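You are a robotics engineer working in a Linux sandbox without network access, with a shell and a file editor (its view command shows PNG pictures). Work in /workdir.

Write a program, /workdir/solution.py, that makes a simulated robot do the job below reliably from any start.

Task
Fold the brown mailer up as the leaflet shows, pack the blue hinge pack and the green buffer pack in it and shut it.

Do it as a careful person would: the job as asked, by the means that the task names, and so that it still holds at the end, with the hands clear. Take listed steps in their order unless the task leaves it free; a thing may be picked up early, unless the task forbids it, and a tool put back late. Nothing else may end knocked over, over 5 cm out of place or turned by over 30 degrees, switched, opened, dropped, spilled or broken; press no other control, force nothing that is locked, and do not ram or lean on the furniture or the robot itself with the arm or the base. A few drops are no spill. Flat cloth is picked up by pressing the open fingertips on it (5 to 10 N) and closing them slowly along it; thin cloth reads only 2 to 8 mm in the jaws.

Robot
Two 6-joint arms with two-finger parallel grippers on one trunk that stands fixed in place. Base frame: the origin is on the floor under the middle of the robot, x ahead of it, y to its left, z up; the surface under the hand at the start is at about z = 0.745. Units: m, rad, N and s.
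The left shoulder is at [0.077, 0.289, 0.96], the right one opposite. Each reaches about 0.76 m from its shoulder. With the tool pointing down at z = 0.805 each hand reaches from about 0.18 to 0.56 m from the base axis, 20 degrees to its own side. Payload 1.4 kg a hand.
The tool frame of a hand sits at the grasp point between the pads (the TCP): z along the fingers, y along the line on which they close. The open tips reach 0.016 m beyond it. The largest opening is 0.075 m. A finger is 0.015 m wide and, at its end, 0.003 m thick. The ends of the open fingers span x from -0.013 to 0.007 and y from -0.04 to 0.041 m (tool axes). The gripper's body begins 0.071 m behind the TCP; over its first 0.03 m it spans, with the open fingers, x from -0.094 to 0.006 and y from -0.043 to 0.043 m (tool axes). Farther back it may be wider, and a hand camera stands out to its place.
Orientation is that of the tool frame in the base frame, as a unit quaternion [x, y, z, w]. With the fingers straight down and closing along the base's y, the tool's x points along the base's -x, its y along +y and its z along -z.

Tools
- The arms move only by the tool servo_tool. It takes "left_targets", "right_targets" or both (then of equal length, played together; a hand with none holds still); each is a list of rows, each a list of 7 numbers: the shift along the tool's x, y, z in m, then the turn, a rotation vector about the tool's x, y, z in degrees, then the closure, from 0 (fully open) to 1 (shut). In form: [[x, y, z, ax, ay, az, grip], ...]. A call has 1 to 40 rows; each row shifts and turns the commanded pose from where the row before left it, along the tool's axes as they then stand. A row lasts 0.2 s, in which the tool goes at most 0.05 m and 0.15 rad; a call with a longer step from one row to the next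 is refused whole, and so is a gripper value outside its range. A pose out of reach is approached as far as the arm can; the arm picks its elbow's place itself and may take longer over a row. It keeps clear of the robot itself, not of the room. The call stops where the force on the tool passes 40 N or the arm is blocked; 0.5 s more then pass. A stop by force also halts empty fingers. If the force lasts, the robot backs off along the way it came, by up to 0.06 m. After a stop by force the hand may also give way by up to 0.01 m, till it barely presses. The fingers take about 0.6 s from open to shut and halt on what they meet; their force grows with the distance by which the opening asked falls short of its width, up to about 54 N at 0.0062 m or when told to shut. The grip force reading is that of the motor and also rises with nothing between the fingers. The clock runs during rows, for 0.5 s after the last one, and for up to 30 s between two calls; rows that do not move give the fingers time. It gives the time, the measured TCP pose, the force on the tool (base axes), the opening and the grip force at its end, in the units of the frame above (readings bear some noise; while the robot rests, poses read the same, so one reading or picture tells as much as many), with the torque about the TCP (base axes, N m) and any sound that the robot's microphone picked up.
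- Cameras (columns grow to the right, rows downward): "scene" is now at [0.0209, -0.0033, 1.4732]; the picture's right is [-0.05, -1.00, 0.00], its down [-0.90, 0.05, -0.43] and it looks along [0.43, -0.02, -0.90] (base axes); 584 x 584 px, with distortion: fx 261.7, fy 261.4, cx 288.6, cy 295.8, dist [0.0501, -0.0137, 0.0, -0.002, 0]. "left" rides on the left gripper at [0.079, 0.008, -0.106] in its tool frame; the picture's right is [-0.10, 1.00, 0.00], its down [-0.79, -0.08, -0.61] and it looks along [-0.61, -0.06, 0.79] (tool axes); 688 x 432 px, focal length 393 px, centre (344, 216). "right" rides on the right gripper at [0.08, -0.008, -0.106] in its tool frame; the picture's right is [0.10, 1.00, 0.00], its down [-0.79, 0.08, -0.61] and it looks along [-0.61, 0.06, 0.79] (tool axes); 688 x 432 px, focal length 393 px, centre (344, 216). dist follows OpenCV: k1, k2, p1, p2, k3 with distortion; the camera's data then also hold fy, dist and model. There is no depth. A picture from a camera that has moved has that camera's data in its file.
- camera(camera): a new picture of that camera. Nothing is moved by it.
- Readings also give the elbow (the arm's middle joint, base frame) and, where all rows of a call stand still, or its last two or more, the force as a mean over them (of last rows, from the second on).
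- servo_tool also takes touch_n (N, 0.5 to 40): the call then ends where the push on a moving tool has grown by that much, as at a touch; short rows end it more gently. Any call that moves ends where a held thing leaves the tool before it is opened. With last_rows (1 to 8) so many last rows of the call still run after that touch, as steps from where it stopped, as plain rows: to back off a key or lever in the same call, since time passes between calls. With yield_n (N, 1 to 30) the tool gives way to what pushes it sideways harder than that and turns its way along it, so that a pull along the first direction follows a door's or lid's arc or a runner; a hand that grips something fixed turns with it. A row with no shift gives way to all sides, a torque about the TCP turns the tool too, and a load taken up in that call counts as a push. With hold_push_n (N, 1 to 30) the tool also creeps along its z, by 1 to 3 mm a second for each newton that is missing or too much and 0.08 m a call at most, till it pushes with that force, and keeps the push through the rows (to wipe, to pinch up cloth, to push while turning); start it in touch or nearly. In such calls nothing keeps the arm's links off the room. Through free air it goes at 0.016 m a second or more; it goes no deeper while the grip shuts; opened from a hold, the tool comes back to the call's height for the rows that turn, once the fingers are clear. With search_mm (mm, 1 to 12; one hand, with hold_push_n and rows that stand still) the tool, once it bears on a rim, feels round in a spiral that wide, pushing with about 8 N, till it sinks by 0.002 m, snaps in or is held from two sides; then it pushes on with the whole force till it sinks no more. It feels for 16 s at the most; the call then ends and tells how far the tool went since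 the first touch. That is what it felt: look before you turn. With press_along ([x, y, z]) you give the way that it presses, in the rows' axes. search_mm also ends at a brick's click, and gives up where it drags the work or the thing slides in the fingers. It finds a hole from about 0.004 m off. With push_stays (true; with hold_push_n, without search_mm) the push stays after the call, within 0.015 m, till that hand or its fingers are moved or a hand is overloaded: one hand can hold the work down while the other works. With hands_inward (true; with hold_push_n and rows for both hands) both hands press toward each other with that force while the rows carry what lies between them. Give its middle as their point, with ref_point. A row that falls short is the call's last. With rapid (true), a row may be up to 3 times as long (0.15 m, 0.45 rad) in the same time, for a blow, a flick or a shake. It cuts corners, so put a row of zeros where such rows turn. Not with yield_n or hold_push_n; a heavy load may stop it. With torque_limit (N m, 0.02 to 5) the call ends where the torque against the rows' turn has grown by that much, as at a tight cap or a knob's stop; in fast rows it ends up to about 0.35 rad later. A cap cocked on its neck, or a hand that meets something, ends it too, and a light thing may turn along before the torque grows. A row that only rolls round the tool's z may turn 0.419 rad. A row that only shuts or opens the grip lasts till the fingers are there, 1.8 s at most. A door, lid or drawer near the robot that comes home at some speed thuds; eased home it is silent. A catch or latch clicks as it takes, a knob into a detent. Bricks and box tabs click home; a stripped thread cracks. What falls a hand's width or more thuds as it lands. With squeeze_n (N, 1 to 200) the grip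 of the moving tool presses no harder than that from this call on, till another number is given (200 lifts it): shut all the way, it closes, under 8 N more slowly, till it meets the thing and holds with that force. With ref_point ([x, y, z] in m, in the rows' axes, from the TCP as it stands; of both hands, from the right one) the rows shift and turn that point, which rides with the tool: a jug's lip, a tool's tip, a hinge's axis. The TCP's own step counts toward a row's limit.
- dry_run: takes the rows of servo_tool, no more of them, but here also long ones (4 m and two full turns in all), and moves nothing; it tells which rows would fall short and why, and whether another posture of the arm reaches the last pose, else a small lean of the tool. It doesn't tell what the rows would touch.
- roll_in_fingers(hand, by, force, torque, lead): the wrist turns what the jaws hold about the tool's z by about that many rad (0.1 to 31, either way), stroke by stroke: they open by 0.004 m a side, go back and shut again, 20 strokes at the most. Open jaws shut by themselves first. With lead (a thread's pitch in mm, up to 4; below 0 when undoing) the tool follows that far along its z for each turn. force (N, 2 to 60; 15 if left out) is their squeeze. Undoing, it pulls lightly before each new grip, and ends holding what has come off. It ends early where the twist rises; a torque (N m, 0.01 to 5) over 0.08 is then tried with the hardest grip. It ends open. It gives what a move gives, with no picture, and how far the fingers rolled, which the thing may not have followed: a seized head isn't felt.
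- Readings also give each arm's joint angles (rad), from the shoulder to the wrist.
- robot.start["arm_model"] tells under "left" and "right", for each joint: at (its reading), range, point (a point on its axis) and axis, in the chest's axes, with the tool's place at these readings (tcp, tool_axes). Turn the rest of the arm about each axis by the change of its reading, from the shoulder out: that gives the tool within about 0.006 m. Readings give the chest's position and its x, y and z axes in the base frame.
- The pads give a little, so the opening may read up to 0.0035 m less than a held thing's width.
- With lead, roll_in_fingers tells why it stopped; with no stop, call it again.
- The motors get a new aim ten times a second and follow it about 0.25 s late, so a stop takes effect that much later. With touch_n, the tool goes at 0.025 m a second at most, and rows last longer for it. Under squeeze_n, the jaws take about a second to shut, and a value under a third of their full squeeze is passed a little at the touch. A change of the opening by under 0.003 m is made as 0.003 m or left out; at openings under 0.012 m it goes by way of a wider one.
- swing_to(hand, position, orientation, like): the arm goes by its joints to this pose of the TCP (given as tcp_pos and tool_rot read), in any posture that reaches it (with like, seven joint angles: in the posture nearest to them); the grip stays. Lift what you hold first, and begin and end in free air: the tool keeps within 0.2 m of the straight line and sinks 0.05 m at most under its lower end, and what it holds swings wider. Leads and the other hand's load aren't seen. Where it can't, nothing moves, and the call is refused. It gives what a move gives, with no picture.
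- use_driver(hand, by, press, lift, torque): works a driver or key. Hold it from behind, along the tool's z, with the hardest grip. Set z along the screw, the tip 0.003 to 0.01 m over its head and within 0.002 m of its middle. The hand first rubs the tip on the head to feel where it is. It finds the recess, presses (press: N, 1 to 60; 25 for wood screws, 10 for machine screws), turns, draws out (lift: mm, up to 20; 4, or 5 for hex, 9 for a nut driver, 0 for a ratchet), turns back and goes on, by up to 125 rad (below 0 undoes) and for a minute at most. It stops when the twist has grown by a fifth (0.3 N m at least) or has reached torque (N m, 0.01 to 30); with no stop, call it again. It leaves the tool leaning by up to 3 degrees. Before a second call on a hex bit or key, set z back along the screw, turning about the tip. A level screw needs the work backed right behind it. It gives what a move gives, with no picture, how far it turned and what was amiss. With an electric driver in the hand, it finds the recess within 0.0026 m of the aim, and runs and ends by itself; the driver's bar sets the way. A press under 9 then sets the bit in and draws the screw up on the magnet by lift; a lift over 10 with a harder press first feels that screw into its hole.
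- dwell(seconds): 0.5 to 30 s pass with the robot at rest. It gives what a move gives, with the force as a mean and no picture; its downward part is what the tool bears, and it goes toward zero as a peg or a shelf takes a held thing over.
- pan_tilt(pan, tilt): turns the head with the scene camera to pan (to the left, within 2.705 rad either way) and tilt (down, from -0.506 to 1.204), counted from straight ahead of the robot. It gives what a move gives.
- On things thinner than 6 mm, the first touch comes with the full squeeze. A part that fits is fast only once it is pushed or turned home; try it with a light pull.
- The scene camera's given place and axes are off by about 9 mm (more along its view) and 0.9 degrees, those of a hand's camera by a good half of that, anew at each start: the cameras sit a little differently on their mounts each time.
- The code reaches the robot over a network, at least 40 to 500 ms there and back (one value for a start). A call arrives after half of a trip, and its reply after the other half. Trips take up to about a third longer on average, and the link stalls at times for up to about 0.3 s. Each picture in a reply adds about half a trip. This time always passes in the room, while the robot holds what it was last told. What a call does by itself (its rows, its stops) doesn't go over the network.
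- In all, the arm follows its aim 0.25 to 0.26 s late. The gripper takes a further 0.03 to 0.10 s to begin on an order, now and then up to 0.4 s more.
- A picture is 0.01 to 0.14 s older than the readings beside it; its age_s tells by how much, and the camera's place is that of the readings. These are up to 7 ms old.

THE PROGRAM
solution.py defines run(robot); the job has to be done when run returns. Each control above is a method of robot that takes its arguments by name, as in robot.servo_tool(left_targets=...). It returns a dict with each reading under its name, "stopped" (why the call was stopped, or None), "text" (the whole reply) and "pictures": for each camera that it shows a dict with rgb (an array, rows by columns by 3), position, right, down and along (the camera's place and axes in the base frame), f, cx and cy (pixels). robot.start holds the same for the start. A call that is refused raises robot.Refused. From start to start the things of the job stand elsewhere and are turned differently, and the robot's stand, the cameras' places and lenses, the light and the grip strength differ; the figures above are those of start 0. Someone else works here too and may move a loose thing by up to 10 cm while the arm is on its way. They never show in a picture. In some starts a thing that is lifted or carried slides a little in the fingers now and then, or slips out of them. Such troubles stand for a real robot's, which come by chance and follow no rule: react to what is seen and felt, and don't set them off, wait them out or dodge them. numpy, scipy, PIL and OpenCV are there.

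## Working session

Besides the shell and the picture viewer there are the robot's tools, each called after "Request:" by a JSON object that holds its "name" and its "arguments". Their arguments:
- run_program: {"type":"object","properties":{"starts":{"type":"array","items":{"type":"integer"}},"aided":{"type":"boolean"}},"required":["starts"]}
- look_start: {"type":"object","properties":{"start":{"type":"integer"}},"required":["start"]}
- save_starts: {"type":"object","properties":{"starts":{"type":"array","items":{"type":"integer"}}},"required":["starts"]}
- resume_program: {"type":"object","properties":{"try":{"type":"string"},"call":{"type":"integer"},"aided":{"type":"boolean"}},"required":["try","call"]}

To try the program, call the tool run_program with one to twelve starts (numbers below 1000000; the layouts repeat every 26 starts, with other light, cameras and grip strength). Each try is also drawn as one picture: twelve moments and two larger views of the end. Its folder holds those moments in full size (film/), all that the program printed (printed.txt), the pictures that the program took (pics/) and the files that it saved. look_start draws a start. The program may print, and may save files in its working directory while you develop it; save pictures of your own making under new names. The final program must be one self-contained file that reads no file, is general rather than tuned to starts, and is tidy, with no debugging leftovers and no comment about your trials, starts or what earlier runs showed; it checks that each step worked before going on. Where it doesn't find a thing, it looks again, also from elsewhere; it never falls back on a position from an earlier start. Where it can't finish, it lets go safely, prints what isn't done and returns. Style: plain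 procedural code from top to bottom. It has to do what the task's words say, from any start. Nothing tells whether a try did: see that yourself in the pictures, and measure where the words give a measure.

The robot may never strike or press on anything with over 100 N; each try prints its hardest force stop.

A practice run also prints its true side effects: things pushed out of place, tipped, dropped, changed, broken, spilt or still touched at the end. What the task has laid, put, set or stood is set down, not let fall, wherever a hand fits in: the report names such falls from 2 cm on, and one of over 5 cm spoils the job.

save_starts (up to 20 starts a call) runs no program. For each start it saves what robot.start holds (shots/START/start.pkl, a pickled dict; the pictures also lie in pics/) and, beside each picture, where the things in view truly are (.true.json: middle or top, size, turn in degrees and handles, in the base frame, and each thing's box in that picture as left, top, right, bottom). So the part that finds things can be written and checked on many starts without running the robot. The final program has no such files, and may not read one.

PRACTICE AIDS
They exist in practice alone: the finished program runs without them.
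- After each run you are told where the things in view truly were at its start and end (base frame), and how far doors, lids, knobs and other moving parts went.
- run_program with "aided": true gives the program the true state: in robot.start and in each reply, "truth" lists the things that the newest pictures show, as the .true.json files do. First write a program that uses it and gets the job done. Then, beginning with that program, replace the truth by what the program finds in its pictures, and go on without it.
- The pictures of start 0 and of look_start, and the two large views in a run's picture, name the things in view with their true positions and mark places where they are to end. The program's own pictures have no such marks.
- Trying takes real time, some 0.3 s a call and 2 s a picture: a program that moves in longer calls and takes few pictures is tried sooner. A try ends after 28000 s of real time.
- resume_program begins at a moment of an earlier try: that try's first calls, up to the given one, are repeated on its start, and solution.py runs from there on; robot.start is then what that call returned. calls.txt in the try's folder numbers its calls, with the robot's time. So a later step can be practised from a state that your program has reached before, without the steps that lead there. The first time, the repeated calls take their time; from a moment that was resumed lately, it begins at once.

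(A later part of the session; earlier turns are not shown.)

```bash
cd /workdir; cat src/b_see.py src/c_packs_see.py src/e_packs.py
```

```text
# ------------------------------------------------------------------------------------- the cameras

def look(camera):
    """A new picture with its camera's lens and true place. The table's brightness is about 1."""
    picture = S.robot.camera(camera=camera)['pictures'][camera]
    colour = cv2.GaussianBlur(picture['rgb'].astype('float32'), (0, 0), 0.7)
    colour /= np.percentile(colour.mean(2), 80)
    axes = np.column_stack([picture['right'], picture['down'], picture['along']])
    view = SimpleNamespace(
        camera=camera, colour=colour, light=colour.mean(2), warm=colour[..., 0] - colour[..., 2],
        position=np.array(picture['position']) * 1000, axes=Rotation.from_matrix(axes).as_matrix(),
        lens=np.array([[picture['f'], 0, picture['cx']], [0, picture.get('fy', picture['f']), picture['cy']],
                       [0, 0, 1]], float), distortion=np.array(picture.get('dist', np.zeros(5)), float),
        clutter=np.zeros(colour.shape[:2], bool))
    if camera in HANDS:
        arm = S.arm[camera]
        if arm.mount is None:
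            tool = Rotation.from_quat(S.reply[f'{camera}_tool_rot']).as_matrix()
            offset = view.position - np.array(S.reply[f'{camera}_tcp_pos']) * 1000
            arm.mount = (tool.T @ offset - [0, 0, TIP], tool.T @ view.axes)
        view.joints = settled_joints(camera)
        view.position, view.axes = hand_camera(camera, view.joints, arm.errors)
    elif S.scene:
        view.position, view.axes, view.clutter = S.scene.position, S.scene.axes, S.scene.clutter
    return view


def camera_mount(hand, errors):
    position, axes = S.arm[hand].mount
    return position + errors[12:15], rotation(errors[15:18]) @ axes


def hand_camera(hand, joints, errors):
    position, tool, _ = forward(hand, joints + joint_errors(errors, joints))
    offset, axes = camera_mount(hand, errors)
    return position + tool @ offset, tool @ axes


def placed(view, position, axes):
    """The same view with its camera in another place."""
    return SimpleNamespace(**dict(vars(view), position=position, axes=axes))


def project(view, points):
    """Pixels of points; those that the lens cannot see are put far outside the picture."""
    seen = (points - view.position) @ view.axes
    depth = np.where(seen[..., 2] > 20, seen[..., 2], np.nan)
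    x, y = seen[..., 0] / depth, seen[..., 1] / depth
    k1, k2, p1, p2, k3 = view.distortion
    r2 = x * x + y * y
    radial = np.where(r2 < 3, 1 + k1 * r2 + k2 * r2 ** 2 + k3 * r2 ** 3, np.nan)
    bent = np.stack([x * radial + 2 * p1 * x * y + p2 * (r2 + 2 * x * x),
                     y * radial + 2 * p2 * x * y + p1 * (r2 + 2 * y * y)], axis=-1)
    return np.nan_to_num(bent * np.diag(view.lens)[:2] + view.lens[:2, 2], nan=-999)


def rays_of(view, pixels):
    flat = cv2.undistortPoints(np.array(pixels, float).reshape(-1, 1, 2), view.lens, view.distortion)
    return np.c_[flat[:, 0], np.ones(len(flat))] @ view.axes.T


def pick(image, pixels):
    return cv2.remap(image, pixels.astype('float32'), None, cv2.INTER_LINEAR)


def grown(mask, pixels):
    """A mask made wider, or narrower, by so many pixels."""
    change = cv2.dilate if pixels > 0 else cv2.erode
    return change(mask.astype('uint8'), np.ones((2 * abs(pixels) + 1,) * 2, 'uint8')) > 0


def shows_card(view, box, pixels):
    """For each pixel, whether a panel of the mailer lies on its ray."""
    rays, hit = rays_of(view, pixels), np.zeros(len(pixels), bool)
    for axes, origin, (normals, limits) in zip(*panel_frames(box), PANEL_SIDES):
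        start, runs = (view.position - origin) @ axes, rays @ axes
        depth = (np.copysign(1.5, start[2]) - start[2]) / (runs[:, 2] + 1e-12)
        hit |= (depth > 0) & ((start[:2] + depth[:, None] * runs[:, :2]) @ normals.T < limits + 0.01).all(1)
    return hit


def edge_points(view, box):
    """Points on the edges of the panels' faces that look at the camera, and the edges' directions."""
    axes, origins = (part[EDGE_PANEL] for part in panel_frames(box))
    points, faces = np.einsum('nij,nj->ni', axes, EDGE_POINT) + origins, axes[:, :, 2]
    points += 1.5 * faces * np.sign(np.sum((view.position - points) * faces, axis=1))[:, None]
    return points, np.cross(np.einsum('nij,nj->ni', axes, EDGE_NORMAL), faces)


def rim(view, box, margin):
    """The edge points on the mailer's outline in a picture: indices, pixels and outward normals."""
    points, directions = edge_points(view, box)
    pixels = project(view, points)
    runs = project(view, points + directions) - pixels
    lengths = np.linalg.norm(runs, axis=1)
    normals = runs[:, ::-1] * [1, -1] / (lengths[:, None] + 1e-9)
    normals[shows_card(view, box, pixels + 0.8 * normals)] *= -1
    free = (lengths > 0.1) & (pixels > 6).all(1) & (pixels < np.array(view.light.shape[::-1]) - 7).all(1)
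    for distance in (-2, -0.8, 0.8, margin):
        free &= shows_card(view, box, pixels + distance * normals) == (distance < 0)
    return np.flatnonzero(free), pixels[free], normals[free]


def robust_step(slopes, shifts, scale, spread, towards=0):
    """The change of some parameters that best explains shifts of edges, heedless of outliers."""
    step = np.zeros(len(spread))
    for _ in range(10):
        weighted = slopes / (1 + ((shifts - slopes @ step) / max(0.5, scale)) ** 2)[:, None]
        information = slopes.T @ weighted
        step = np.linalg.solve(information + np.diag(1 / spread ** 2), weighted.T @ shifts + towards / spread ** 2)
    return step, information, np.sum(np.abs(shifts - slopes @ step) < 1)


# ---------------------------------------------------------------- measuring the arms by the blank

# Where a hand stands to picture the blank (x from the robot, y from the blank), and how it points.
LOOKS = [((320, 110, 170), (0, 0, 0)), ((350, 50, 100), (0, 0, -30)), ((340, 130, 130), (-90, 30, 0)),
         ((370, 170, 160), (0, 0, -90)), ((430, 130, 120), (-90, 15, -100)), ((320, 100, 100), (-90, 15, -70)),
         ((360, 20, 150), (-60, 25, -20)), ((420, 170, 90), (-90, 45, -30)), ((380, 200, 120), (0, 25, -60)),
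         ((340, 70, 140), (0, 10, 20))]
BLANK = flat_blank(0, 0, 0, 0)


def match_blank(view, box, reach, turn):
    """How well, and where near a place, the flat blank fits the picture laid out on the table."""
    grid = np.arange(-350 - reach, 351 + reach, 4.0)
    x, y = np.meshgrid(grid + box['x'], grid + box['y'], indexing='ij')
    pixels = project(view, np.stack([x, y, np.full_like(x, box['z'] + 3)], axis=-1))
    light = pick(view.light, pixels)
    lit, warmth = light > 0.45, pick(view.warm, pixels) / np.maximum(light, 0.45)
    require(lit.any(), f'the {view.camera} camera does not see the table')
    low, high = np.percentile(warmth[lit], (15, 90))
    card = ((np.clip((warmth - low) / (high - low + 1e-6), 0, 1) - 0.5) * lit).astype('float32')
    matches = []
    for yaw in box['yaw'] + np.arange(-turn, turn + 0.1, 1.5):
        shape = np.zeros((176, 176), 'uint8')
        for *_, outline in PANELS.values():
            corners = np.array(outline) @ rot_z(yaw)[:2, :2].T + 350
            cv2.fillPoly(shape, [np.int32(corners[:, ::-1] * 4)], 1, shift=4)
        scores = cv2.matchTemplate(card, np.float32(2.0 * shape - grown(shape, 8)), cv2.TM_CCORR) / shape.sum()
        row, column = np.unravel_index(scores.argmax(), scores.shape)
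        matches.append((scores.max(), box['x'] + 4 * row - reach, box['y'] + 4 * column - reach, yaw))
    score, x, y, yaw = max(matches)
    return score, flat_blank(x, y, box['z'], yaw)


def seen_from(box, position, axes):
    box_axes, origin = frame_of(box)
    return box_axes.T @ (position - origin), box_axes.T @ axes


def blank_edges(view, reach):
    """The blank's outline in a picture, with the shift from each point to the edge that is seen."""
    indices, pixels, normals = rim(view, BLANK, np.clip(reach, 3, 8))
    if len(indices) == 0:
        return indices, pixels, normals, np.zeros(0)
    steps = np.arange(-reach - 7, reach + 7.1, 0.5)
    across = pixels[:, None] + normals[:, None] * steps[:, None]
    warm, lit = pick(view.warm, across), pick(view.light, across) > 0.45
    drop = (warm[:, 12:-16] - warm[:, 16:-12]) * (lit[:, 22:-6] | lit[:, 28:]) * lit[:, :-28]
    best = drop.argmax(1)
    before, peak, after = (drop[np.arange(len(best)), np.clip(best, 1, drop.shape[1] - 2) + k] for k in (-1, 0, 1))
    shifts = steps[14 + best] + np.clip((after - before) / np.maximum(2 * peak - before - after, 1e-6), -1, 1) / 4
    found = drop.max(1) > 0.05
    return indices[found], pixels[found], normals[found], shifts[found]


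def sight_blank(view):
    """The view with its camera placed in the blank's frame by the blank's edges, or None."""
    view = placed(view, *seen_from(S.box, view.position, view.axes))
    view = placed(view, *seen_from(match_blank(view, BLANK, 60, 7.5)[1], view.position, view.axes))
    for reach in (24, 16, 10, 6, 4, 3):
        indices, pixels, normals, shifts = blank_edges(view, reach)
        if len(indices) < 40:
            return None
        points = edge_points(view, BLANK)[0][indices]
        nudged = [placed(view, view.position + d[:3], rotation(d[3:]) @ view.axes) for d in np.eye(6) / 100]
        slopes = np.column_stack([np.sum((project(v, points) - pixels) * normals, axis=1) * 100 for v in nudged])
        step, information, fitting = robust_step(slopes, shifts, reach / 6, vec(10, 10, 10, 3, 3, 3))
        view = placed(view, view.position + step[:3], rotation(step[3:]) @ view.axes)
    view.covariance = 4 * np.linalg.inv(information + 1e-4 * np.eye(6))
    return view if fitting > max(40, 0.6 * len(indices)) else None


def fingertip_pixels(view, errors):
    """Where the open fingertips belong in a hand camera's picture."""
    half = OPEN / 2 + 1.2
    return project(placed(view, *camera_mount(view.camera, errors)), np.array([[4, -half, 0], [4, half, 0]]))


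def find_fingertips(views):
    """The tops of the two dark shapes that stay put in a hand camera's pictures."""
    light, tips = np.percentile([view.light for view in views], 85, axis=0), []
    for left, top in np.int32(fingertip_pixels(views[0], np.zeros(18)) - [65, 70]):
        window = cv2.resize(np.float32(light[top:top + 150, left:left + 130]), None, fx=4, fy=4)
        dark = window < (np.percentile(window, 3) + np.median(window[:80])) / 2
        labels = cv2.connectedComponents(dark.astype('uint8'))[1]
        require(labels[-1].any(), 'a fingertip is not in sight')
        rows, columns = np.nonzero(labels == np.bincount(labels[-1][labels[-1] > 0]).argmax())
        tips.append((left + (columns[rows < rows.min() + 10].mean() + 0.5) / 4 - 0.5, top + rows.min() / 4 - 0.5))
    return np.array(tips)


def adjust(sightings, fingertips, rough):
    """Finds the errors of both arms and the blank's place that explain the hand cameras' pictures."""
    spread = np.r_[np.tile([1.5] * 3 + [3] * 3 + [0.7] * 6 + [4] * 3 + [0.7] * 3, 2), 10, 10, 0.7, 1.5]
    prior = np.r_[np.zeros(36), rough['x'], rough['y'], TABLE, rough['yaw']]
    weights = []
    for view in sightings:
        jacobian = forward(view.camera, view.joints)[2] * np.radians(0.07) * np.repeat([1, 57.3], 3)[:, None]
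        covariance = view.covariance + jacobian @ jacobian.T + np.diag(np.repeat([0.3, 0.04], 3) ** 2)
        weights.append(np.linalg.cholesky(np.linalg.inv(covariance)).T)

    def misfit(values):
        errors, parts = dict(left=values[:18], right=values[18:36]), [(values - prior) / spread]
        for view, weight in zip(sightings, weights):
            position, axes = seen_from(flat_blank(*values[36:]), *hand_camera(view.camera, view.joints, errors[view.camera]))
            miss = weight @ np.r_[view.position - position, rotation_vector(view.axes @ axes.T)]
            parts.append(miss / (1 + miss @ miss / 30) ** 0.25 if len(sightings) > 6 else miss)
        parts += [(fingertip_pixels(view, errors[view.camera]) - tips).ravel() / 0.7 for view, tips in fingertips]
        return np.concatenate(parts)

    values = np.r_[S.arm['left'].errors, S.arm['right'].errors, [S.box[key] for key in ('x', 'y', 'z', 'yaw')]]
    result = least_squares(misfit, values, x_scale=spread, max_nfev=8)
    S.arm['left'].errors, S.arm['right'].errors = result.x[:18], result.x[18:36]
    S.box = flat_blank(*result.x[36:])
    return result.fun[40:].std()


def find_blank():
    """The flat blank's rough place, looked for with the head turned several ways if need be."""
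    pan, tilt = S.robot.start['head pan, tilt']
    for turn, nod in ((0, 0), (0.3, -0.15), (-0.3, -0.15)):
        S.reply = S.robot.pan_tilt(pan=pan + turn, tilt=tilt + nod)
        score, box = match_blank(look('scene'), flat_blank(380, 20, TABLE, 0), 200, 21)
        if score > 0.3:
            return box
    raise RuntimeError('the flat mailer is not to be seen')


def calibrate():
    """The arms lie some degrees off their readings; the blank serves as a gauge to measure that."""
    S.scene = None
    for hand in HANDS:
        park(hand)
    S.box = rough = find_blank()
    sightings, fingertips = [], []
    for hand in HANDS:
        views = []
        for (x, y, z), attitude in LOOKS:
            go(hand, at((x - rough['x'], y, z), pointing(*attitude), OPEN))
            views.append(look(hand))
            sightings += filter(None, [sight_blank(views[-1])])
            if len(views) in (1, 3):
                adjust(sightings, fingertips, rough)
        park(hand)
        require(sum(view.camera == hand for view in sightings) >= 6, f'the {hand} camera sees too little')
        fingertips.append((views[0], find_fingertips(views)))
    misfit = adjust(sightings, fingertips, rough)
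    view = look('scene')
    now = match_blank(view, rough, 120, 9)[1]
    require(np.hypot(now['x'] - rough['x'], now['y'] - rough['y']) < 7, 'the mailer has been moved')
    require(misfit < 2, 'the pictures of the blank do not agree')
    view = sight_blank(view)
    require(view, 'the edges of the blank are not to be seen')
    for camera in (*HANDS, 'scene'):
        learn_tones(next(sighting for sighting in sightings + [view] if sighting.camera == camera))
    axes, origin = frame_of(S.box)
    S.scene = SimpleNamespace(position=origin + axes @ view.position, axes=axes @ view.axes,
                              clutter=grown((brownness(view) > 0.35) & ~grown(silhouette(view, BLANK), 3), 1))
    S.lead = 'left' if S.box['y'] < 0 else 'right'


# ---------------------------------------------------------------- following the mailer as it folds

def silhouette(view, box):
    mask = np.zeros(view.light.shape, 'uint8')
    for axes, origin, (*_, outline) in zip(*panel_frames(box), PANELS.values()):
        corners = project(view, np.array(outline) @ axes[:, :2].T + origin)
        cv2.fillPoly(mask, [np.int32(np.round(corners * 16))], 1, shift=4)
    return mask > 0


def learn_tones(sighting):
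    """Notes how warm the colours of the table and of the card are to a camera."""
    card, lit = silhouette(sighting, BLANK), sighting.light > 0.45
    warmth = sighting.warm / np.maximum(sighting.light, 0.1)
    S.tones[sighting.camera] = [np.median(warmth[part & lit]) for part in (grown(card, 12) & ~grown(card, 3), grown(card, -2))]


def brownness(view):
    """About 0 on the table and 1 on card."""
    table, card = S.tones[view.camera]
    return (view.warm - table * view.light) / np.maximum(view.light, 0.2) / (card - table)


def evidence(view):
    """Above 0 where a pixel speaks for card, below 0 where it speaks against it."""
    return np.float32(np.clip(brownness(view) * 1.25, 0, 1) - 0.5) * ~view.clutter


def match_mailer(view, box, reach, turn):
    """The mailer's state, shifted and turned to where its silhouette fits the picture best."""
    field, middle = np.pad(evidence(view), reach), vec(box['x'], box['y'], box['z'] + 50)
    scale = (project(view, middle + np.eye(3)[:2]) - project(view, middle)).T
    matches = []
    for yaw in box['yaw'] + np.arange(-turn, turn + 0.1, 3):
        mask = np.uint8(silhouette(view, dict(box, yaw=yaw)))
        left, top, width, height = cv2.boundingRect(mask)
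        scores = cv2.matchTemplate(field[top:top + height + 2 * reach, left:left + width + 2 * reach],
                                   np.float32(mask[top:top + height, left:left + width]), cv2.TM_CCORR)
        row, column = np.unravel_index(scores.argmax(), scores.shape)
        matches.append((scores.max(), *np.linalg.solve(scale, vec(column - reach, row - reach)), yaw))
    _, x, y, yaw = max(matches)
    return dict(box, x=box['x'] + x, y=box['y'] + y, yaw=yaw)


def fit_mailer(view, box, slack):
    """Fits the mailer's place and the creases that have slack; also gives the share of edges that fit."""
    prior, slack = box, dict(slack, x=30, y=30, yaw=10)
    brown, warm = np.float32(brownness(view)), np.float32(view.warm - S.tones[view.camera][0] * view.light)
    for reach in (6, 5, 4, 3, 2, 2, 2):
        indices, pixels, normals = rim(view, box, 2.5)
        steps = np.arange(-reach - 3, reach + 3.1, 0.25)
        across = pixels[:, None] + normals[:, None] * steps[:, None]
        warmth, card = pick(warm, across), pick(brown, across)
        drop = (warmth[:, 8:-16] - warmth[:, 16:-8]) * (card[:, 24:] < 0.4) * (card[:, :-24] > 0.5)
        found = (drop.max(1) > 0.03) & (pick(np.float32(view.clutter), across).max(1) < 0.5)
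        nudged = [edge_points(view, dict(box, **{name: box[name] + 0.1}))[0][indices] for name in slack]
        slopes = np.column_stack([np.sum((project(view, p) - pixels) * normals, axis=1) * 10 for p in nudged])
        step, _, fitting = robust_step(slopes[found], steps[12 + drop.argmax(1)][found], reach / 3,
                                       vec(*slack.values()), vec(*(prior[name] - box[name] for name in slack)))
        box = dict(box, **{name: box[name] + change for name, change in zip(slack, step)})
    return box, fitting / len(indices)


def likeliest(view, boxes):
    field = evidence(view)
    return max(boxes, key=lambda box: field[silhouette(view, box)].sum())


def survey(*guesses):
    """Parks both hands and finds the mailer anew. Each guess is a way that some creases may now stand.

    Those creases are measured, too, unless the best guess has them exactly flat or exactly square.
    """
    for hand in HANDS:
        park(hand)
    for reach, turn in ((20, 9), (60, 30)):
        view = look('scene')
        box = likeliest(view, [match_mailer(view, dict(S.box, **guess), reach, turn) for guess in guesses or [{}]])
        slack = {name: 6 if 5 < box[name] < 85 and name != 'front' else 2
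                 for name in PANELS if box[name] not in (0, 90)}
        box, share = fit_mailer(view, box, slack)
        if share > 0.45:
            S.box.update({name: box[name] for name in {'x', 'y', 'yaw', 'back'}.union(*guesses)})
            return view
    raise RuntimeError('the mailer does not look as it should')

# ------------------------------------------------------------------------------- finding the packs

def pack_colour(view, name):
    """The pixels that have a pack's colour, judged against the grey of the table beside the mailer."""
    x, y = np.meshgrid(np.arange(260, 560, 10), np.r_[-520:-130:10, 140:530:10])
    table = pick(view.colour, project(view, np.stack([x, y, np.full_like(x, TABLE)], axis=-1)))
    table = table[table.mean(2) > 0.45]
    colour = view.colour / (np.median(table, axis=0) if len(table) else 1)
    channel = PACKS[name][1]
    own, others = colour[..., channel], np.delete(colour, channel, axis=2)
    return (own - others.mean(2) > 0.11 + 0.05 * own) & (own - others.max(2) > 0.07)


def on_level(view, pixels, height):
    """Where the rays of pixels meet a level this high above the table."""
    rays = rays_of(view, pixels)
    return view.position + rays * (S.box['z'] + height - view.position[2]) / np.minimum(rays[:, 2:], -1e-3)


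def find_pack(view, name):
    """The x, y and bearing of a pack that lies flat and in full view on the table, or None."""
    width, length, height = PACKS[name][0]
    corners = np.array([(x * length / 2, y * width / 2, z * height) for x in (-1, 1) for y in (-1, 1) for z in (0, 1)])
    directions = np.array([cos(np.arange(0, 360, 15)), sin(np.arange(0, 360, 15))])
    coloured = pack_colour(view, name)
    count, labels = cv2.connectedComponents(np.uint8(grown(coloured, 4)))
    fits = []
    for label in range(1, count):
        pixels = np.argwhere(coloured & (labels == label))[:, ::-1]
        if len(pixels) < 60:
            continue
        middle, extents = on_level(view, pixels, height).mean(0), (pixels @ directions).max(0)
        if not (200 < middle[0] < 650 and abs(middle[1]) < 650):
            continue
        scale = np.linalg.norm(middle - view.position) / view.lens[0, 0]

        def misfit(place):
            outline = project(view, corners @ rot_z(place[2]).T + [place[0], place[1], S.box['z']])
            return ((outline @ directions).max(0) - extents) * scale - place[3]

        for bearing in (0, 45, 90, 135):
            fit = least_squares(misfit, [*middle[:2], bearing, 0], loss='soft_l1', diff_step=1e-3, max_nfev=30)
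            fits.append(((fit.fun.std() + abs(fit.x[3]) / 3) / (2.6 + 0.6 * scale), *fit.x[:3]))
    return min(fits)[1:] if fits and min(fits)[0] < 1 else None

# ---------------------------------------------------------------------------------------- the packs

def to_mailer(hand, x, y, bearing):
    """A place on the table and a bearing, from the base frame to a hand's mailer frame."""
    axes, origin = frame_of(S.box)
    return axes.T @ (vec(x, y, S.box['z']) - origin) * [1, SIDE[hand], 1], (bearing - S.box['yaw']) * SIDE[hand]


def reaches(hand, point):
    """Whether a hand can take a pose."""
    joints = joints_for(hand, point.position, point.tool, S.arm[hand].home)
    position, tool = pose_at(hand, joints)
    return np.linalg.norm(position - point.position) < 2 and np.linalg.norm(rotation_vector(tool @ point.tool.T)) < 2


def plan_grasp(hand, place, pitch):
    """A pitched grasp across a pack's width that keeps the hand's camera off the robot, or None."""
    x, y, bearing = place
    bearing = (bearing + 90) % 180 - 90
    for heading in (bearing, bearing - np.copysign(180, bearing)):
        middle, azimuth = to_mailer(hand, x, y, heading)
        grasp = at(middle + [0, 0, 7], pointing(azimuth, pitch, azimuth), OPEN)
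        camera = x - (96 * cos(pitch) + 162 * sin(pitch)) * cos(heading) - 20 * abs(sin(heading))
        if camera > TRUNK and abs(heading) < 120 and reaches(hand, grasp) and reaches(hand, moved(grasp, z=100)):
            return grasp
    return None


def search_pack(name):
    """Looks for a pack with the scene camera, and failing that with the hand cameras."""
    found = find_pack(survey(), name)
    for hand in HANDS:
        for x, y in ((330, 330), (470, 330), (400, 450), (400, 180)):
            if found is None:
                go(hand, at(to_mailer(hand, x, SIDE[hand] * y, 0)[0] + [0, 0, 220], pointing(0, 0), OPEN))
                found = find_pack(look(hand), name)
        park(hand)
    require(found, f'the {name} is not to be seen')
    return found


def place_in_tray(view, name):
    """The middle of a pack's colour within the tray, in the mailer's frame, or None."""
    pixels = np.argwhere(pack_colour(view, name))[:, ::-1]
    if len(pixels) == 0:
        return None
    axes, origin = frame_of(S.box)
    points = (on_level(view, pixels, 20) - origin) @ axes
    points = points[(np.abs(points[:, :2]) < (75, 100)).all(1)]
    return np.percentile(points, (5, 95), axis=0).mean(0) if len(points) > 80 else None


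def look_closely(hand, name, place):
    """A pack's place as the hand's camera sees it from just above; the pack may have been moved."""
    for _ in range(3):
        upright = plan_grasp(hand, place, 0)
        require(upright, f'the {name} lies out of reach')
        hover = at(upright.position + upright.tool @ [30, 0, -78], upright.tool, OPEN)
        go(hand, moved(hover, z=50), hover)
        before, place = place, find_pack(look(hand), name)
        require(place, f'the {name} is not where it was')
        if np.hypot(place[0] - before[0], place[1] - before[1]) < 15:
            break
    return place


def require_held(hand, name):
    require(abs(opening(hand) - PACKS[name][0][0]) < 6, f'the {name} is not in the jaws')


def take_pack(hand, name, grasp):
    require(grasp, f'the {name} lies out of reach')
    go(hand, moved(grasp, z=70), moved(grasp, z=30))
    go(hand, grasp, step=10)
    go(hand, at(gap=0), squeeze_n=12)
    require_held(hand, name)


def pack(name, y):
    """Lays a pack lengthwise in the tray, this far to the left of its middle.

    The hand is pitched so that it clears the upright lid. A pack that cannot be taken so is first slid to a better place.
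    """
    if place_in_tray(survey(), name) is not None:
        return
    place = search_pack(name)
    hand = 'left' if place[1] > S.box['y'] else 'right'
    place = look_closely(hand, name, place)
    if plan_grasp(hand, place, 28) is None:
        take_pack(hand, name, plan_grasp(hand, place, 0))
        place = (400, SIDE[hand] * np.clip(abs(place[1]), 280, 380), 0)
        go(hand, at(to_mailer(hand, *place)[0] + [0, 0, 7], pointing(0, 0)), step=12)
        go(hand, at(gap=OPEN), squeeze_n=200)
        go(hand, moved(aim(hand), z=80))
        place = look_closely(hand, name, place)
    take_pack(hand, name, plan_grasp(hand, place, 28))
    over = at((4, SIDE[hand] * y, 105), pointing(0, 28))
    go(hand, moved(aim(hand), z=100), over)
    require_held(hand, name)
    spot = 2 * over.position[:2] - where(hand)[:2]
    go(hand, at((*spot, 35)))
    go(hand, at((*spot, 9)), step=5)
    go(hand, at(gap=opening(hand) + 10), squeeze_n=200)
    go(hand, moved(aim(hand), x=-19, z=120))
    require(place_in_tray(survey(), name) is not None, f'the {name} is not in the tray')
```

```bash
cd /workdir; cat dev/hooks.py dev/mk.py dev/s.sh dev/v.sh dev/sub.py; ls start0 start0/pics; ls runs | tail -12
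```

```text
# ==== development hooks
import pickle, sys, traceback
np.set_printoptions(precision=1,suppress=True,linewidth=200)
D=SimpleNamespace(calls=0,log=open('log.txt','w'),ck=[],ang={},true0=None,blank=None,raw=None,things={},surveys=[],last='')
def log(*a): D.log.write(' '.join(str(x) for x in a)+'\n'); D.log.flush()
def _ab(n):
    w=n.split(); return {'front':'F','back':'B','lid':'Lid','tuck':'Tuck'}.get(n) or w[0][0]+{'front':'fe','back':'be','outer':'O','top':'T','inner':'I','wing':'W'}[w[1]]
_TN={'front wall':'F','back wall':'B','lid':'Lid','tuck flap':'Tuck'}
for _s in HANDS: _TN.update({_s+' '+a:_s[0]+b for a,b in (('front ear','fe'),('back ear','be'),('outer wall','O'),('wall top','T'),('inner wall','I'),('lid wing','W'))})
class Proxy:
    def __init__(s,r): s._r=r; s.start=r.start; s.Refused=r.Refused; s.note(r.start)
    def note(s,r):
        t=r.get('truth')
        if t is None: return
        for x in (t['things'] if isinstance(t,dict) else t):
            n=x['name'].replace('brown mailer ','')
            if n in _TN and 'now' in x: D.ang[_TN[n]]=x['now']
            if n=='brown mailer': D.raw=(np.array(x['centre'])*1e3,x['yaw']+90,x['tilt'])
            if n in PACKS: D.things[n]=(np.array(x['centre'])*1e3,x['yaw']+90,x['tilt'])
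    def __getattr__(s,name):
        def f(**kw):
            D.calls+=1; r=getattr(s._r,name)(**kw); s.note(r)
            extra=[l for l in r['text'].split('\n') if l and not l.startswith(('time_s','left_','right_','left joints','right joints','chest','head pan','stopped','stops so far','pictures','camera'))] if name!='camera' else []
            if r.get('stopped') or extra: log('  !',D.calls,r.get('stopped') or '',extra)
            return r
        return f
def _inbox(t):
    c=t[0]-D.true0[0]+D.blank[0] if D.true0 else t[0]; a,o=frame_of(S.box); return a.T@(c-o),t[1]-(D.true0[1]-D.blank[1] if D.true0 else 0)-S.box['yaw'],t[2]
def _state(full=False):
    if D.raw is None: return ''
    p,y,t=_inbox(D.raw); now={n:round(a) for n,a in D.ang.items()}; old=D.last or {}
    s='box %s %.0f%s '%(np.round(p).astype(int),y,' TILT %d'%t if t>2 else '')+' '.join('%s=%d'%(n,a) for n,a in sorted(now.items()) if (a if full else abs(a-old.get(n,0))>1))
    D.last={n:(a if full or abs(a-old.get(n,0))>1 else old.get(n,0)) for n,a in now.items()}; return s
def _caller():
    f=sys._getframe(2)
    while f.f_code.co_name in ('pinch','<genexpr>'): f=f.f_back
    return '%s:%d'%(f.f_code.co_name,f.f_lineno-f.f_code.co_firstlineno)
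_go,_wait,_survey,_attempt,_run,_require,_fit,_find,_adjust=go,wait,survey,attempt,run,require,fit_mailer,find_pack,adjust
def go(hand,*way,**kw):
    c=_caller(); _go(hand,*way,**kw); p,R=pose_at(hand,settled_joints(hand)); a=aim(hand); e=p-a.position; w=[x for x in way if x.position is not None]
    short=np.linalg.norm(w[-1].position-a.position) if w else 0
    if c.startswith('park') and np.linalg.norm(e)<4: return
    log('%d t=%.0f %s %s'%(D.calls,S.reply['time_s'],hand[0],c),np.round(p).astype(int),'e',np.round(e).astype(int),'%.0f'%np.linalg.norm(rotation_vector(R@a.tool.T)),'F',np.round(S.reply[hand+'_ft_force']).astype(int),'op %.0f'%opening(hand),'SHORT %.0f'%short if short>2 else '','|',_state())
def wait(seconds):
    _wait(seconds)
    if seconds>1: log('%d   wait %g |'%(D.calls,seconds),_state())
def fit_mailer(view,box,slack):
    b,q=_fit(view,box,slack); m=silhouette(view,b); e=evidence(view); D.q='q=%.2f miss=%d extra=%d'%(q,np.sum((e<0)&grown(m,-1)),np.sum((e>0)&grown(m,20)&~grown(m,1)))
    if q<=.45: log('  POOR FIT',D.q)
    return b,q
def survey(*g):
    old=dict(S.box); c=_caller()
    try: v=_survey(*g)
    finally: D.surveys.append(dict(call=D.calls,box=old,guesses=g,ang=dict(D.ang)))
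    log('%d SURVEY %s at %.0f %.0f %.1f moved %.0f %.0f'%(D.calls,c,S.box['x'],S.box['y'],S.box['yaw'],S.box['x']-old['x'],S.box['y']-old['y']),D.q,' '.join('%s=%.0f'%(_ab(n),S.box[n]) for n in PANELS if S.box[n] not in (0,90)),'\n      TRUE',_state(True))
    return v
def find_pack(view,name):
    r=_find(view,name); t=D.things.get(name)
    log('%d PACK'%D.calls,name,view.camera,r and np.array(r),'true',t and (t[0]-D.true0[0]+D.blank[0],round(t[1]%180),t[2])); return r
def adjust(s,f,rough):
    r=_adjust(s,f,rough)
    if len(f)==2:
        log('ADJUST',len(s),'misfit %.2f'%r,{k:round(S.box[k],1) for k in ('x','y','z','yaw')},D.raw,*[(h,S.arm[h].errors) for h in HANDS])
        if D.raw: D.true0=D.raw; D.blank=(frame_of(S.box)[1],S.box['yaw'])
    return r
def require(c,t):
    if not c: log('%d FAILED'%D.calls,t)
    _require(c,t)
def checkpoint(tag):
    D.ck.append(dict(tag=tag,call=D.calls,t=S.reply['time_s'],step=D.step,state=pickle.dumps(({k:v for k,v in vars(S).items() if k not in ('robot','reply')},{k:getattr(D,k) for k in ('ang','true0','blank','raw','things')}))))
    pickle.dump(dict(ck=D.ck,surveys=D.surveys),open('ck.pkl','wb'))
def attempt(step,*a):
    D.step=[i for i,s in enumerate(_ALL) if s[1:]==(step,*a)][0]; log('== STEP',D.step,step.__name__,*a,'call',D.calls,'t=%.0f'%S.reply['time_s']); checkpoint('step'); r=_attempt(step,*a)
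    for n,t in D.things.items():
        if step is pack and n==a[0]: log('   PLACED',*_inbox(t))
    return r
_ALL=list(STEPS); _set_up=set_up
def set_up(robot):
    if RESUME is None: return _set_up(robot)
    ck=pickle.loads(RESUME); assert abs(ck['t']-robot.start['time_s'])<1.5,(ck['t'],robot.start['time_s'])
    s,d=pickle.loads(ck['state']); vars(S).update(s); vars(D).update(d); D.calls=ck['call']; S.robot=robot; S.reply=robot.start
    if 'left_joint angles' not in S.reply: _wait(0.5)
def run(robot):
    STEPS[:]=_ALL[pickle.loads(RESUME)['step'] if RESUME else 0:UNTIL]
    try: _run(Proxy(robot)); log('== END t=%.0f'%S.reply['time_s'],_state(True))
    except BaseException: log(traceback.format_exc()); raise
    finally: checkpoint('end')
_ml=measure_lid
def measure_lid(h):
    r=_ml(h); log('%d LID'%D.calls,r,'true',D.ang.get('Lid')); return r
# mk.py [final] [RUN:step] [until=N] : builds solution.py
import sys,glob,pickle
s=''.join(open(f).read() for f in sorted(glob.glob('/workdir/src/*.py'))); A=sys.argv[1:]
if 'final' not in A:
    res=None; until=None
    for a in A:
        if a.startswith('until='): until=int(a[6:])
        elif ':' in a:
            run,step=a.split(':'); d=glob.glob('/workdir/runs/%s*'%run); assert len(d)==1,d
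            ck=[c for c in pickle.load(open(d[0]+'/ck.pkl','rb'))['ck'] if c['tag']=='step' and c['step']==int(step)][0]; res=pickle.dumps(ck); print('resume',d[0].split('/')[-1],'call',ck['call'],'t',ck['t'])
    s+=open('/workdir/dev/hooks.py').read()+'RESUME=%r\nUNTIL=%r\n'%(res,until)
    s+=''.join(open('/workdir/dev/'+a).read() for a in A if a.endswith('.py'))
compile(s,'solution.py','exec'); open('/workdir/solution.py','w').write(s); print(len(s.split('\n')),'lines')
#!/bin/bash
# s.sh RUN : short summary of each start
for d in /workdir/runs/$1*; do echo "## $(basename $d) flicks $(grep -c 'flick:16' $d/log.txt) $(grep -o 'misfit [0-9.]*' $d/log.txt | tr '\n' ' ')"; awk '/^== STEP/{s=$3} /FAILED|POOR|Traceback|Error|LID|^== END/||(/^  ! /&&!/heard: click, click/){print "  [" s "] " substr($0,1,170)}' $d/log.txt; done
#!/bin/bash
# v.sh RUN_startN from to : log lines of these calls
awk -v a=$2 -v b=$3 '$1~/^[0-9]+$/{on=($1>=a&&$1<=b)} on' /workdir/runs/$1/log.txt | grep -v -E "let_go|^ +TRUE" | sed 's/\[ */[/g; s/  */ /g; s/ t=[0-9]*//' | cut -c1-${4:-150}
def sub(f,*pairs):
    p='/workdir/src/'+f; s=open(p).read()
    for a,b in zip(pairs[::2],pairs[1::2]):
        assert s.count(a)==1,(s.count(a),a); s=s.replace(a,b)
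    open(p,'w').write(s)
def between(f,a,b,new):
    p='/workdir/src/'+f; s=open(p).read(); i=s.index(a); j=s.index(b,i) if b else len(s); open(p,'w').write(s[:i]+new+s[j:])
start0:
pics

start0/pics:
000_left.json
000_left.png
000_right.json
000_right.png
000_scene.json
000_scene.png
050_start2
051_start2
052_start2
053_start2
054_start2
054_start7
055_start0
055_start1
055_start12
055_start13
055_start5
055_start6
```

```bash
cd /workdir; dev/v.sh 055_start13 60 200 190; ls runs/055_start13 runs/055_start13/film
```

```text
60 r flick:11 [92 135 19] e [-2 1 -5] 1 F [-1 -1 0] op 75 | box [0 0 0] 0 
61 r flick:12 [102 132 18] e [7 -2 4] 2 F [1 0 5] op 75 | box [0 0 0] 0 
62 r flick:14 [99 125 19] e [5 20 1] 4 F [0 -4 2] op 75 | box [0 0 0] 0 rbe=2
64 r flick:16 [91 112 53] e [-1 16 -7] 3 F [-4 -3 -1] op 75 SHORT 3 | box [0 0 0] 0 rbe=46
66 r flick:21 [90 83 59] e [0 6 -3] 1 F [-2 -1 -2] op 75 SHORT 5 | box [0 0 0] 0 rbe=75
67 wait 2 | box [0 0 0] 0 
68 r flick:23 [94 156 86] e [-1 1 -1] 0 F [0 0 0] op 75 | box [0 0 0] 0 rbe=40
69 l lift_off:3 [18 39 134] e [-1 -1 1] 0 F [2 -1 0] op 0 | box [0 0 0] 0 
71 r bend_up_back_ear:8 [107 135 27] e [-1 -1 3] 0 F [-4 0 1] op 28 | box [0 0 0] 0 
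72 r bend_up_back_ear:9 [108 135 26] e [0 -1 3] 0 F [-3 0 0] op 2 | box [0 4 4] 0 rbe=33
73 r bend_up_back_ear:10 [-14 137 23] e [0 1 0] 1 F [2 0 -1] op 2 | box [-125 -4 1] 0 rbe=35
74 r bend_up_back_ear:12 [107 180 52] e [-2 1 -1] 0 F [2 0 -2] op 28 | box [-2 -4 1] 0 
77 SURVEY raise_end_walls:6 at 318 118 -2.3 moved -2 1 q=0.63 miss=534 extra=10 rbe=34 
78 r raise_back_wall:3 [111 136 23] e [-1 -1 1] 0 F [0 0 1] op 27 | box [0 -6 1] -0 
79 r raise_back_wall:4 [111 136 22] e [-1 -1 0] 0 F [-2 -1 0] op 2 | box [-1 -4 1] -0 rbe=33
81 r raise_back_wall:8 [130 136 44] e [-6 -5 8] 3 F [0 0 6] op 2 | box [95 4 6] 3 TILT 5 B=141 F=5 rbe=-15
82 wait 28 | box [-7 5 5] 3 TILT 4 B=143
83 r raise_back_wall:14 [83 140 53] e [4 -1 6] 1 F [0 0 1] op 2 | box [14 6 11] -3 TILT 7 B=66 F=1 rbe=16
84 l raise_front_wall:4 [-137 -28 133] e [-3 2 -3] 1 F [0 0 1] op 75 | box [2 2 11] 0 TILT 7 
85 l raise_front_wall:6 [-137 -30 37] e [-3 0 -2] 1 F [-1 0 0] op 75 | box [2 2 10] 0 TILT 7 
86 l raise_front_wall:7 [-92 -31 33] e [-2 -1 -1] 0 F [-1 2 0] op 75 | box [2 2 10] 0 TILT 7 
87 l raise_front_wall:8 [-85 -32 38] e [4 -2 3] 2 F [0 0 2] op 2 | box [2 1 10] 0 TILT 7 F=38
88 r raise_front_wall:13 [68 142 50] e [-1 1 1] 0 F [2 1 0] op 2 | box [2 1 10] -1 TILT 8 B=82
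89 r raise_front_wall:15 [68 142 50] e [-1 1 1] 0 F [2 0 -2] op 22 | box [2 1 10] -1 TILT 8 rbe=7
90 r raise_front_wall:16 [59 207 89] e [1 2 2] 0 F [1 0 -1] op 22 | box [2 1 10] -1 TILT 8 B=79 rbe=5
92 l raise_front_wall:22 [-73 -33 35] e [6 3 2] 2 F [-1 1 2] op 2 | box [-12 5 4] 5 TILT 3 B=77 F=99
93 l raise_front_wall:24 [-83 -29 30] e [-1 1 3] 0 F [0 1 2] op 2 | box [0 3 3] -1 F=56
94 l raise_front_wall:25 [-83 -30 30] e [-1 0 3] 0 F [0 1 0] op 22 | box [0 2 1] -1 F=51
95 l raise_front_wall:26 [-131 -30 104] e [-1 0 1] 0 F [0 1 -1] op 22 | box [0 2 0] -1 
98 SURVEY raise_end_walls:11 at 409 123 -0.8 moved 1 4 q=0.91 miss=2 extra=1 F=47 B=75 Lid=1 rbe=8 
== STEP 2 crease_front_wall call 98
101 SURVEY crease_front_wall:8 at 409 123 -0.8 moved 0 -0 q=0.92 miss=2 extra=0 F=47 B=76 Lid=1 rbe=8 
102 r bear_on:2 [-2 206 14] e [-2 1 0] 0 F [0 0 1] op 0 | box [-1 -2 0] 0 
103 r bear_on:3 [-5 210 -5] e [-5 5 -8] 2 F [1 1 21] op 0 | box [-1 -2 1] 0 
104 l crease_front_wall:10 [-133 -38 43] e [-3 2 -2] 0 F [0 1 1] op 0 | box [-1 -2 1] 0 
105 l crease_front_wall:11 [-39 -41 33] e [-11 -1 0] 2 F [-7 1 6] op 0 | box [-1 -2 0] 0 F=137 lfe=-2 rfe=-2
106 wait 10 | box [-1 -2 0] 0 lfe=-5 rfe=-5
107 l crease_front_wall:13 [-100 -41 122] e [0 -1 2] 1 F [0 1 -1] op 0 | box [-1 -2 1] 0 F=82 lfe=-1 rfe=-1
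108 l park:5 [-126 273 183] e [-2 -2 -3] 1 F [-2 0 -1] op 75 | box [-1 -2 1] 0 
109 r lift_off:3 [-8 219 127] e [-2 -1 2] 1 F [-1 -1 -2] op 0 | box [-1 -2 0] 0 
113 SURVEY crease_front_wall:16 at 410 123 -0.9 moved 1 0 q=0.93 miss=0 extra=0 F=79 B=76 Lid=1 rbe=8 
== STEP 3 fold_ears left call 113
116 SURVEY fold_ears:1 at 410 123 -0.9 moved 0 -0 q=0.94 miss=0 extra=0 F=79 B=76 Lid=1 rbe=8 
117 r bear_on:2 [-2 42 15] e [-2 0 1] 0 F [0 -1 1] op 54 | box [-2 -2 0] 0 
118 r bear_on:3 [-4 44 2] e [-4 2 -1] 1 F [2 1 16] op 54 | box [-2 -2 0] 0 
119 l push_in_ear:3 [-94 160 12] e [-1 3 -2] 1 F [0 4 0] op 0 | box [-2 -2 0] 0 lfe=2
120 l push_in_ear:5 [-35 78 25] e [1 2 -1] 1 F [2 1 0] op 0 | box [-2 -2 0] 0 F=77 lfe=128
121 wait 3 | box [-2 -2 0] 0 
122 l push_in_ear:8 [-32 177 63] e [0 -1 0] 0 F [1 1 -2] op 0 | box [-2 -2 0] 0 lfe=73
123 l push_in_ear:9 [-31 198 125] e [1 0 2] 0 F [3 2 -1] op 0 | box [-2 -2 0] 0 
124 l push_in_ear:3 [97 155 12] e [4 -1 -1] 1 F [-1 -1 1] op 0 | box [-2 -2 0] 0 
125 l push_in_ear:5 [30 74 23] e [-7 -2 -4] 2 F [-3 1 0] op 0 | box [-2 -2 0] 0 B=35 lbe=95
126 wait 3 | box [-2 -2 0] 0 
127 l push_in_ear:8 [33 178 64] e [0 -1 -1] 0 F [-2 -2 1] op 0 | box [-2 -2 0] 0 B=45 lbe=53
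128 l push_in_ear:9 [33 197 123] e [1 -1 -1] 0 F [0 0 -1] op 0 | box [-2 -2 0] 0 
130 r lift_off:3 [-4 54 134] e [2 1 2] 0 F [0 -1 0] op 54 | box [-2 -2 1] 0 
134 SURVEY fold_ears:8 at 414 122 -0.1 moved 4 -2 q=0.64 miss=101 extra=71 F=79 B=58 Lid=1 lfe=70 lbe=13 rbe=8 
134 FAILED the left back ear has not stayed in
143 SURVEY fold_ears:1 at 413 122 -0.4 moved -1 -0 q=0.61 miss=38 extra=37 F=79 B=49 Lid=1 lfe=70 lbe=13 rbe=8 
144 r bear_on:2 [0 42 16] e [0 0 2] 0 F [0 0 1] op 54 | box [-5 0 1] -0 
145 r bear_on:3 [-3 46 2] e [-3 4 -1] 1 F [-1 1 15] op 54 | box [-5 0 0] -0 
146 l push_in_ear:3 [-95 155 13] e [-2 -1 -2] 0 F [0 1 -1] op 0 | box [-5 0 0] -0 
147 l push_in_ear:5 [-34 77 26] e [2 1 0] 1 F [1 2 0] op 0 | box [-5 0 0] -0 F=75 lfe=128
148 wait 3 | box [-5 0 0] -0 
149 l push_in_ear:8 [-30 177 63] e [2 -1 0] 0 F [0 0 -1] op 0 | box [-5 0 0] -0 lfe=76
150 l push_in_ear:9 [-32 196 123] e [-1 -2 0] 0 F [1 0 -1] op 0 | box [-5 0 0] -0 
151 l push_in_ear:3 [100 156 -1] e [4 0 -1] 1 F [3 0 -2] op 0 | box [-5 0 0] -0 
152 l push_in_ear:5 [48 76 35] e [-4 0 -3] 1 F [-2 1 2] op 0 | box [-4 0 0] -0 lbe=31
153 wait 3 | box [-4 0 0] -0 
154 l push_in_ear:8 [46 178 76] e [0 0 -2] 0 F [1 2 0] op 0 | box [-4 0 0] -0 lbe=42
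155 l push_in_ear:9 [48 196 136] e [1 -2 -2] 0 F [0 0 -1] op 0 | box [-4 0 0] -0 
157 r lift_off:3 [-2 55 133] e [1 0 1] 0 F [-2 -2 -1] op 54 | box [-4 0 1] -0 
161 SURVEY fold_ears:8 at 413 122 -0.7 moved -1 0 q=0.69 miss=12 extra=16 F=79 B=46 Lid=1 lfe=70 lbe=8 rbe=8 
161 FAILED the left back ear has not stayed in
170 SURVEY fold_ears:1 at 413 122 -0.6 moved 0 -0 q=0.66 miss=12 extra=15 F=79 B=45 Lid=1 lfe=70 lbe=8 rbe=8 
171 r bear_on:2 [-1 44 15] e [-1 2 1] 0 F [0 0 1] op 54 | box [-3 -1 1] 0 
172 r bear_on:3 [-5 45 2] e [-5 3 -1] 1 F [0 0 16] op 54 | box [-3 -1 0] 0 
173 l push_in_ear:3 [-94 156 14] e [-1 0 -1] 0 F [0 2 -1] op 0 | box [-3 -1 0] 0 
174 l push_in_ear:5 [-34 78 27] e [2 2 0] 1 F [0 2 -1] op 0 | box [-3 -1 0] -1 lfe=126
175 wait 3 | box [-3 -1 0] -1 
176 l push_in_ear:8 [-31 178 64] e [1 0 0] 1 F [1 1 0] op 0 | box [-3 -1 0] -1 lfe=76
177 l push_in_ear:9 [-31 197 123] e [0 -1 -1] 0 F [0 0 -1] op 0 | box [-3 -1 0] -1 
178 l push_in_ear:3 [95 155 -6] e [0 -1 -4] 0 F [0 2 0] op 0 | box [-3 -1 0] -1 
179 l push_in_ear:5 [49 73 38] e [-5 -3 0] 1 F [-4 0 2] op 0 | box [-3 -1 0] -1 B=0 lbe=77
180 wait 3 | box [-3 -1 0] -1 
181 l push_in_ear:8 [48 178 77] e [-1 0 -2] 0 F [-2 -1 0] op 0 | box [-3 -1 0] -1 B=4 lbe=51
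182 l push_in_ear:9 [47 197 137] e [-1 -1 -2] 0 F [3 1 -1] op 0 | box [-3 -1 0] -1 
184 r lift_off:3 [-3 57 133] e [2 1 2] 0 F [-1 -1 -1] op 54 | box [-3 -1 8] -1 TILT 6 B=6
188 SURVEY fold_ears:8 at 416 123 -1.2 moved 3 1 q=0.49 miss=1388 extra=34 F=79 B=41 Lid=1 lfe=70 lbe=64 rbe=8 
== STEP 4 fold_ears right call 188
191 SURVEY fold_ears:1 at 416 123 -1.2 moved 0 0 q=0.50 miss=1345 extra=34 F=79 B=37 Lid=1 lfe=70 lbe=64 rbe=8 
192 l bear_on:2 [-3 40 13] e [-3 -2 -1] 1 F [1 1 1] op 53 | box [-7 -2 4] -0 TILT 3 
193 l bear_on:3 [-4 42 5] e [-4 0 2] 1 F [-5 2 20] op 53 | box [-7 -2 0] -0 
194 r push_in_ear:3 [-94 162 15] e [0 6 1] 1 F [-2 -6 5] op 0 | box [-7 -2 0] -0 
195 r push_in_ear:5 [-34 80 25] e [2 4 -2] 1 F [-1 0 0] op 0 | box [-7 -2 0] -0 F=78 rfe=118
196 wait 3 | box [-7 -2 0] -0 
197 r push_in_ear:8 [-31 179 63] e [0 1 -1] 0 F [1 1 -1] op 0 | box [-7 -2 0] -0 rfe=67
198 r push_in_ear:9 [-31 198 125] e [0 0 2] 0 F [0 0 -1] op 0 | box [-7 -2 0] -0 
199 r push_in_ear:3 [95 162 -3] e [0 6 3] 1 F [-2 -4 4] op 0 | box [-7 -2 0] -0 
200 r push_in_ear:5 [53 78 37] e [-7 1 -3] 1 F [-3 -2 1] op 0 | box [-7 -2 0] -0 B=0 rbe=102
runs/055_start13:
calls.txt
ck.pkl
film
film.png
log.txt
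pics
printed.txt
solution.py

runs/055_start13/film:
00_0s.png
01_87s.png
02_135s.png
03_271s.png
04_363s.png
05_530s.png
06_621s.png
07_786s.png
08_908s.png
09_972s.png
10_1009s.png
11_1123s.png
```

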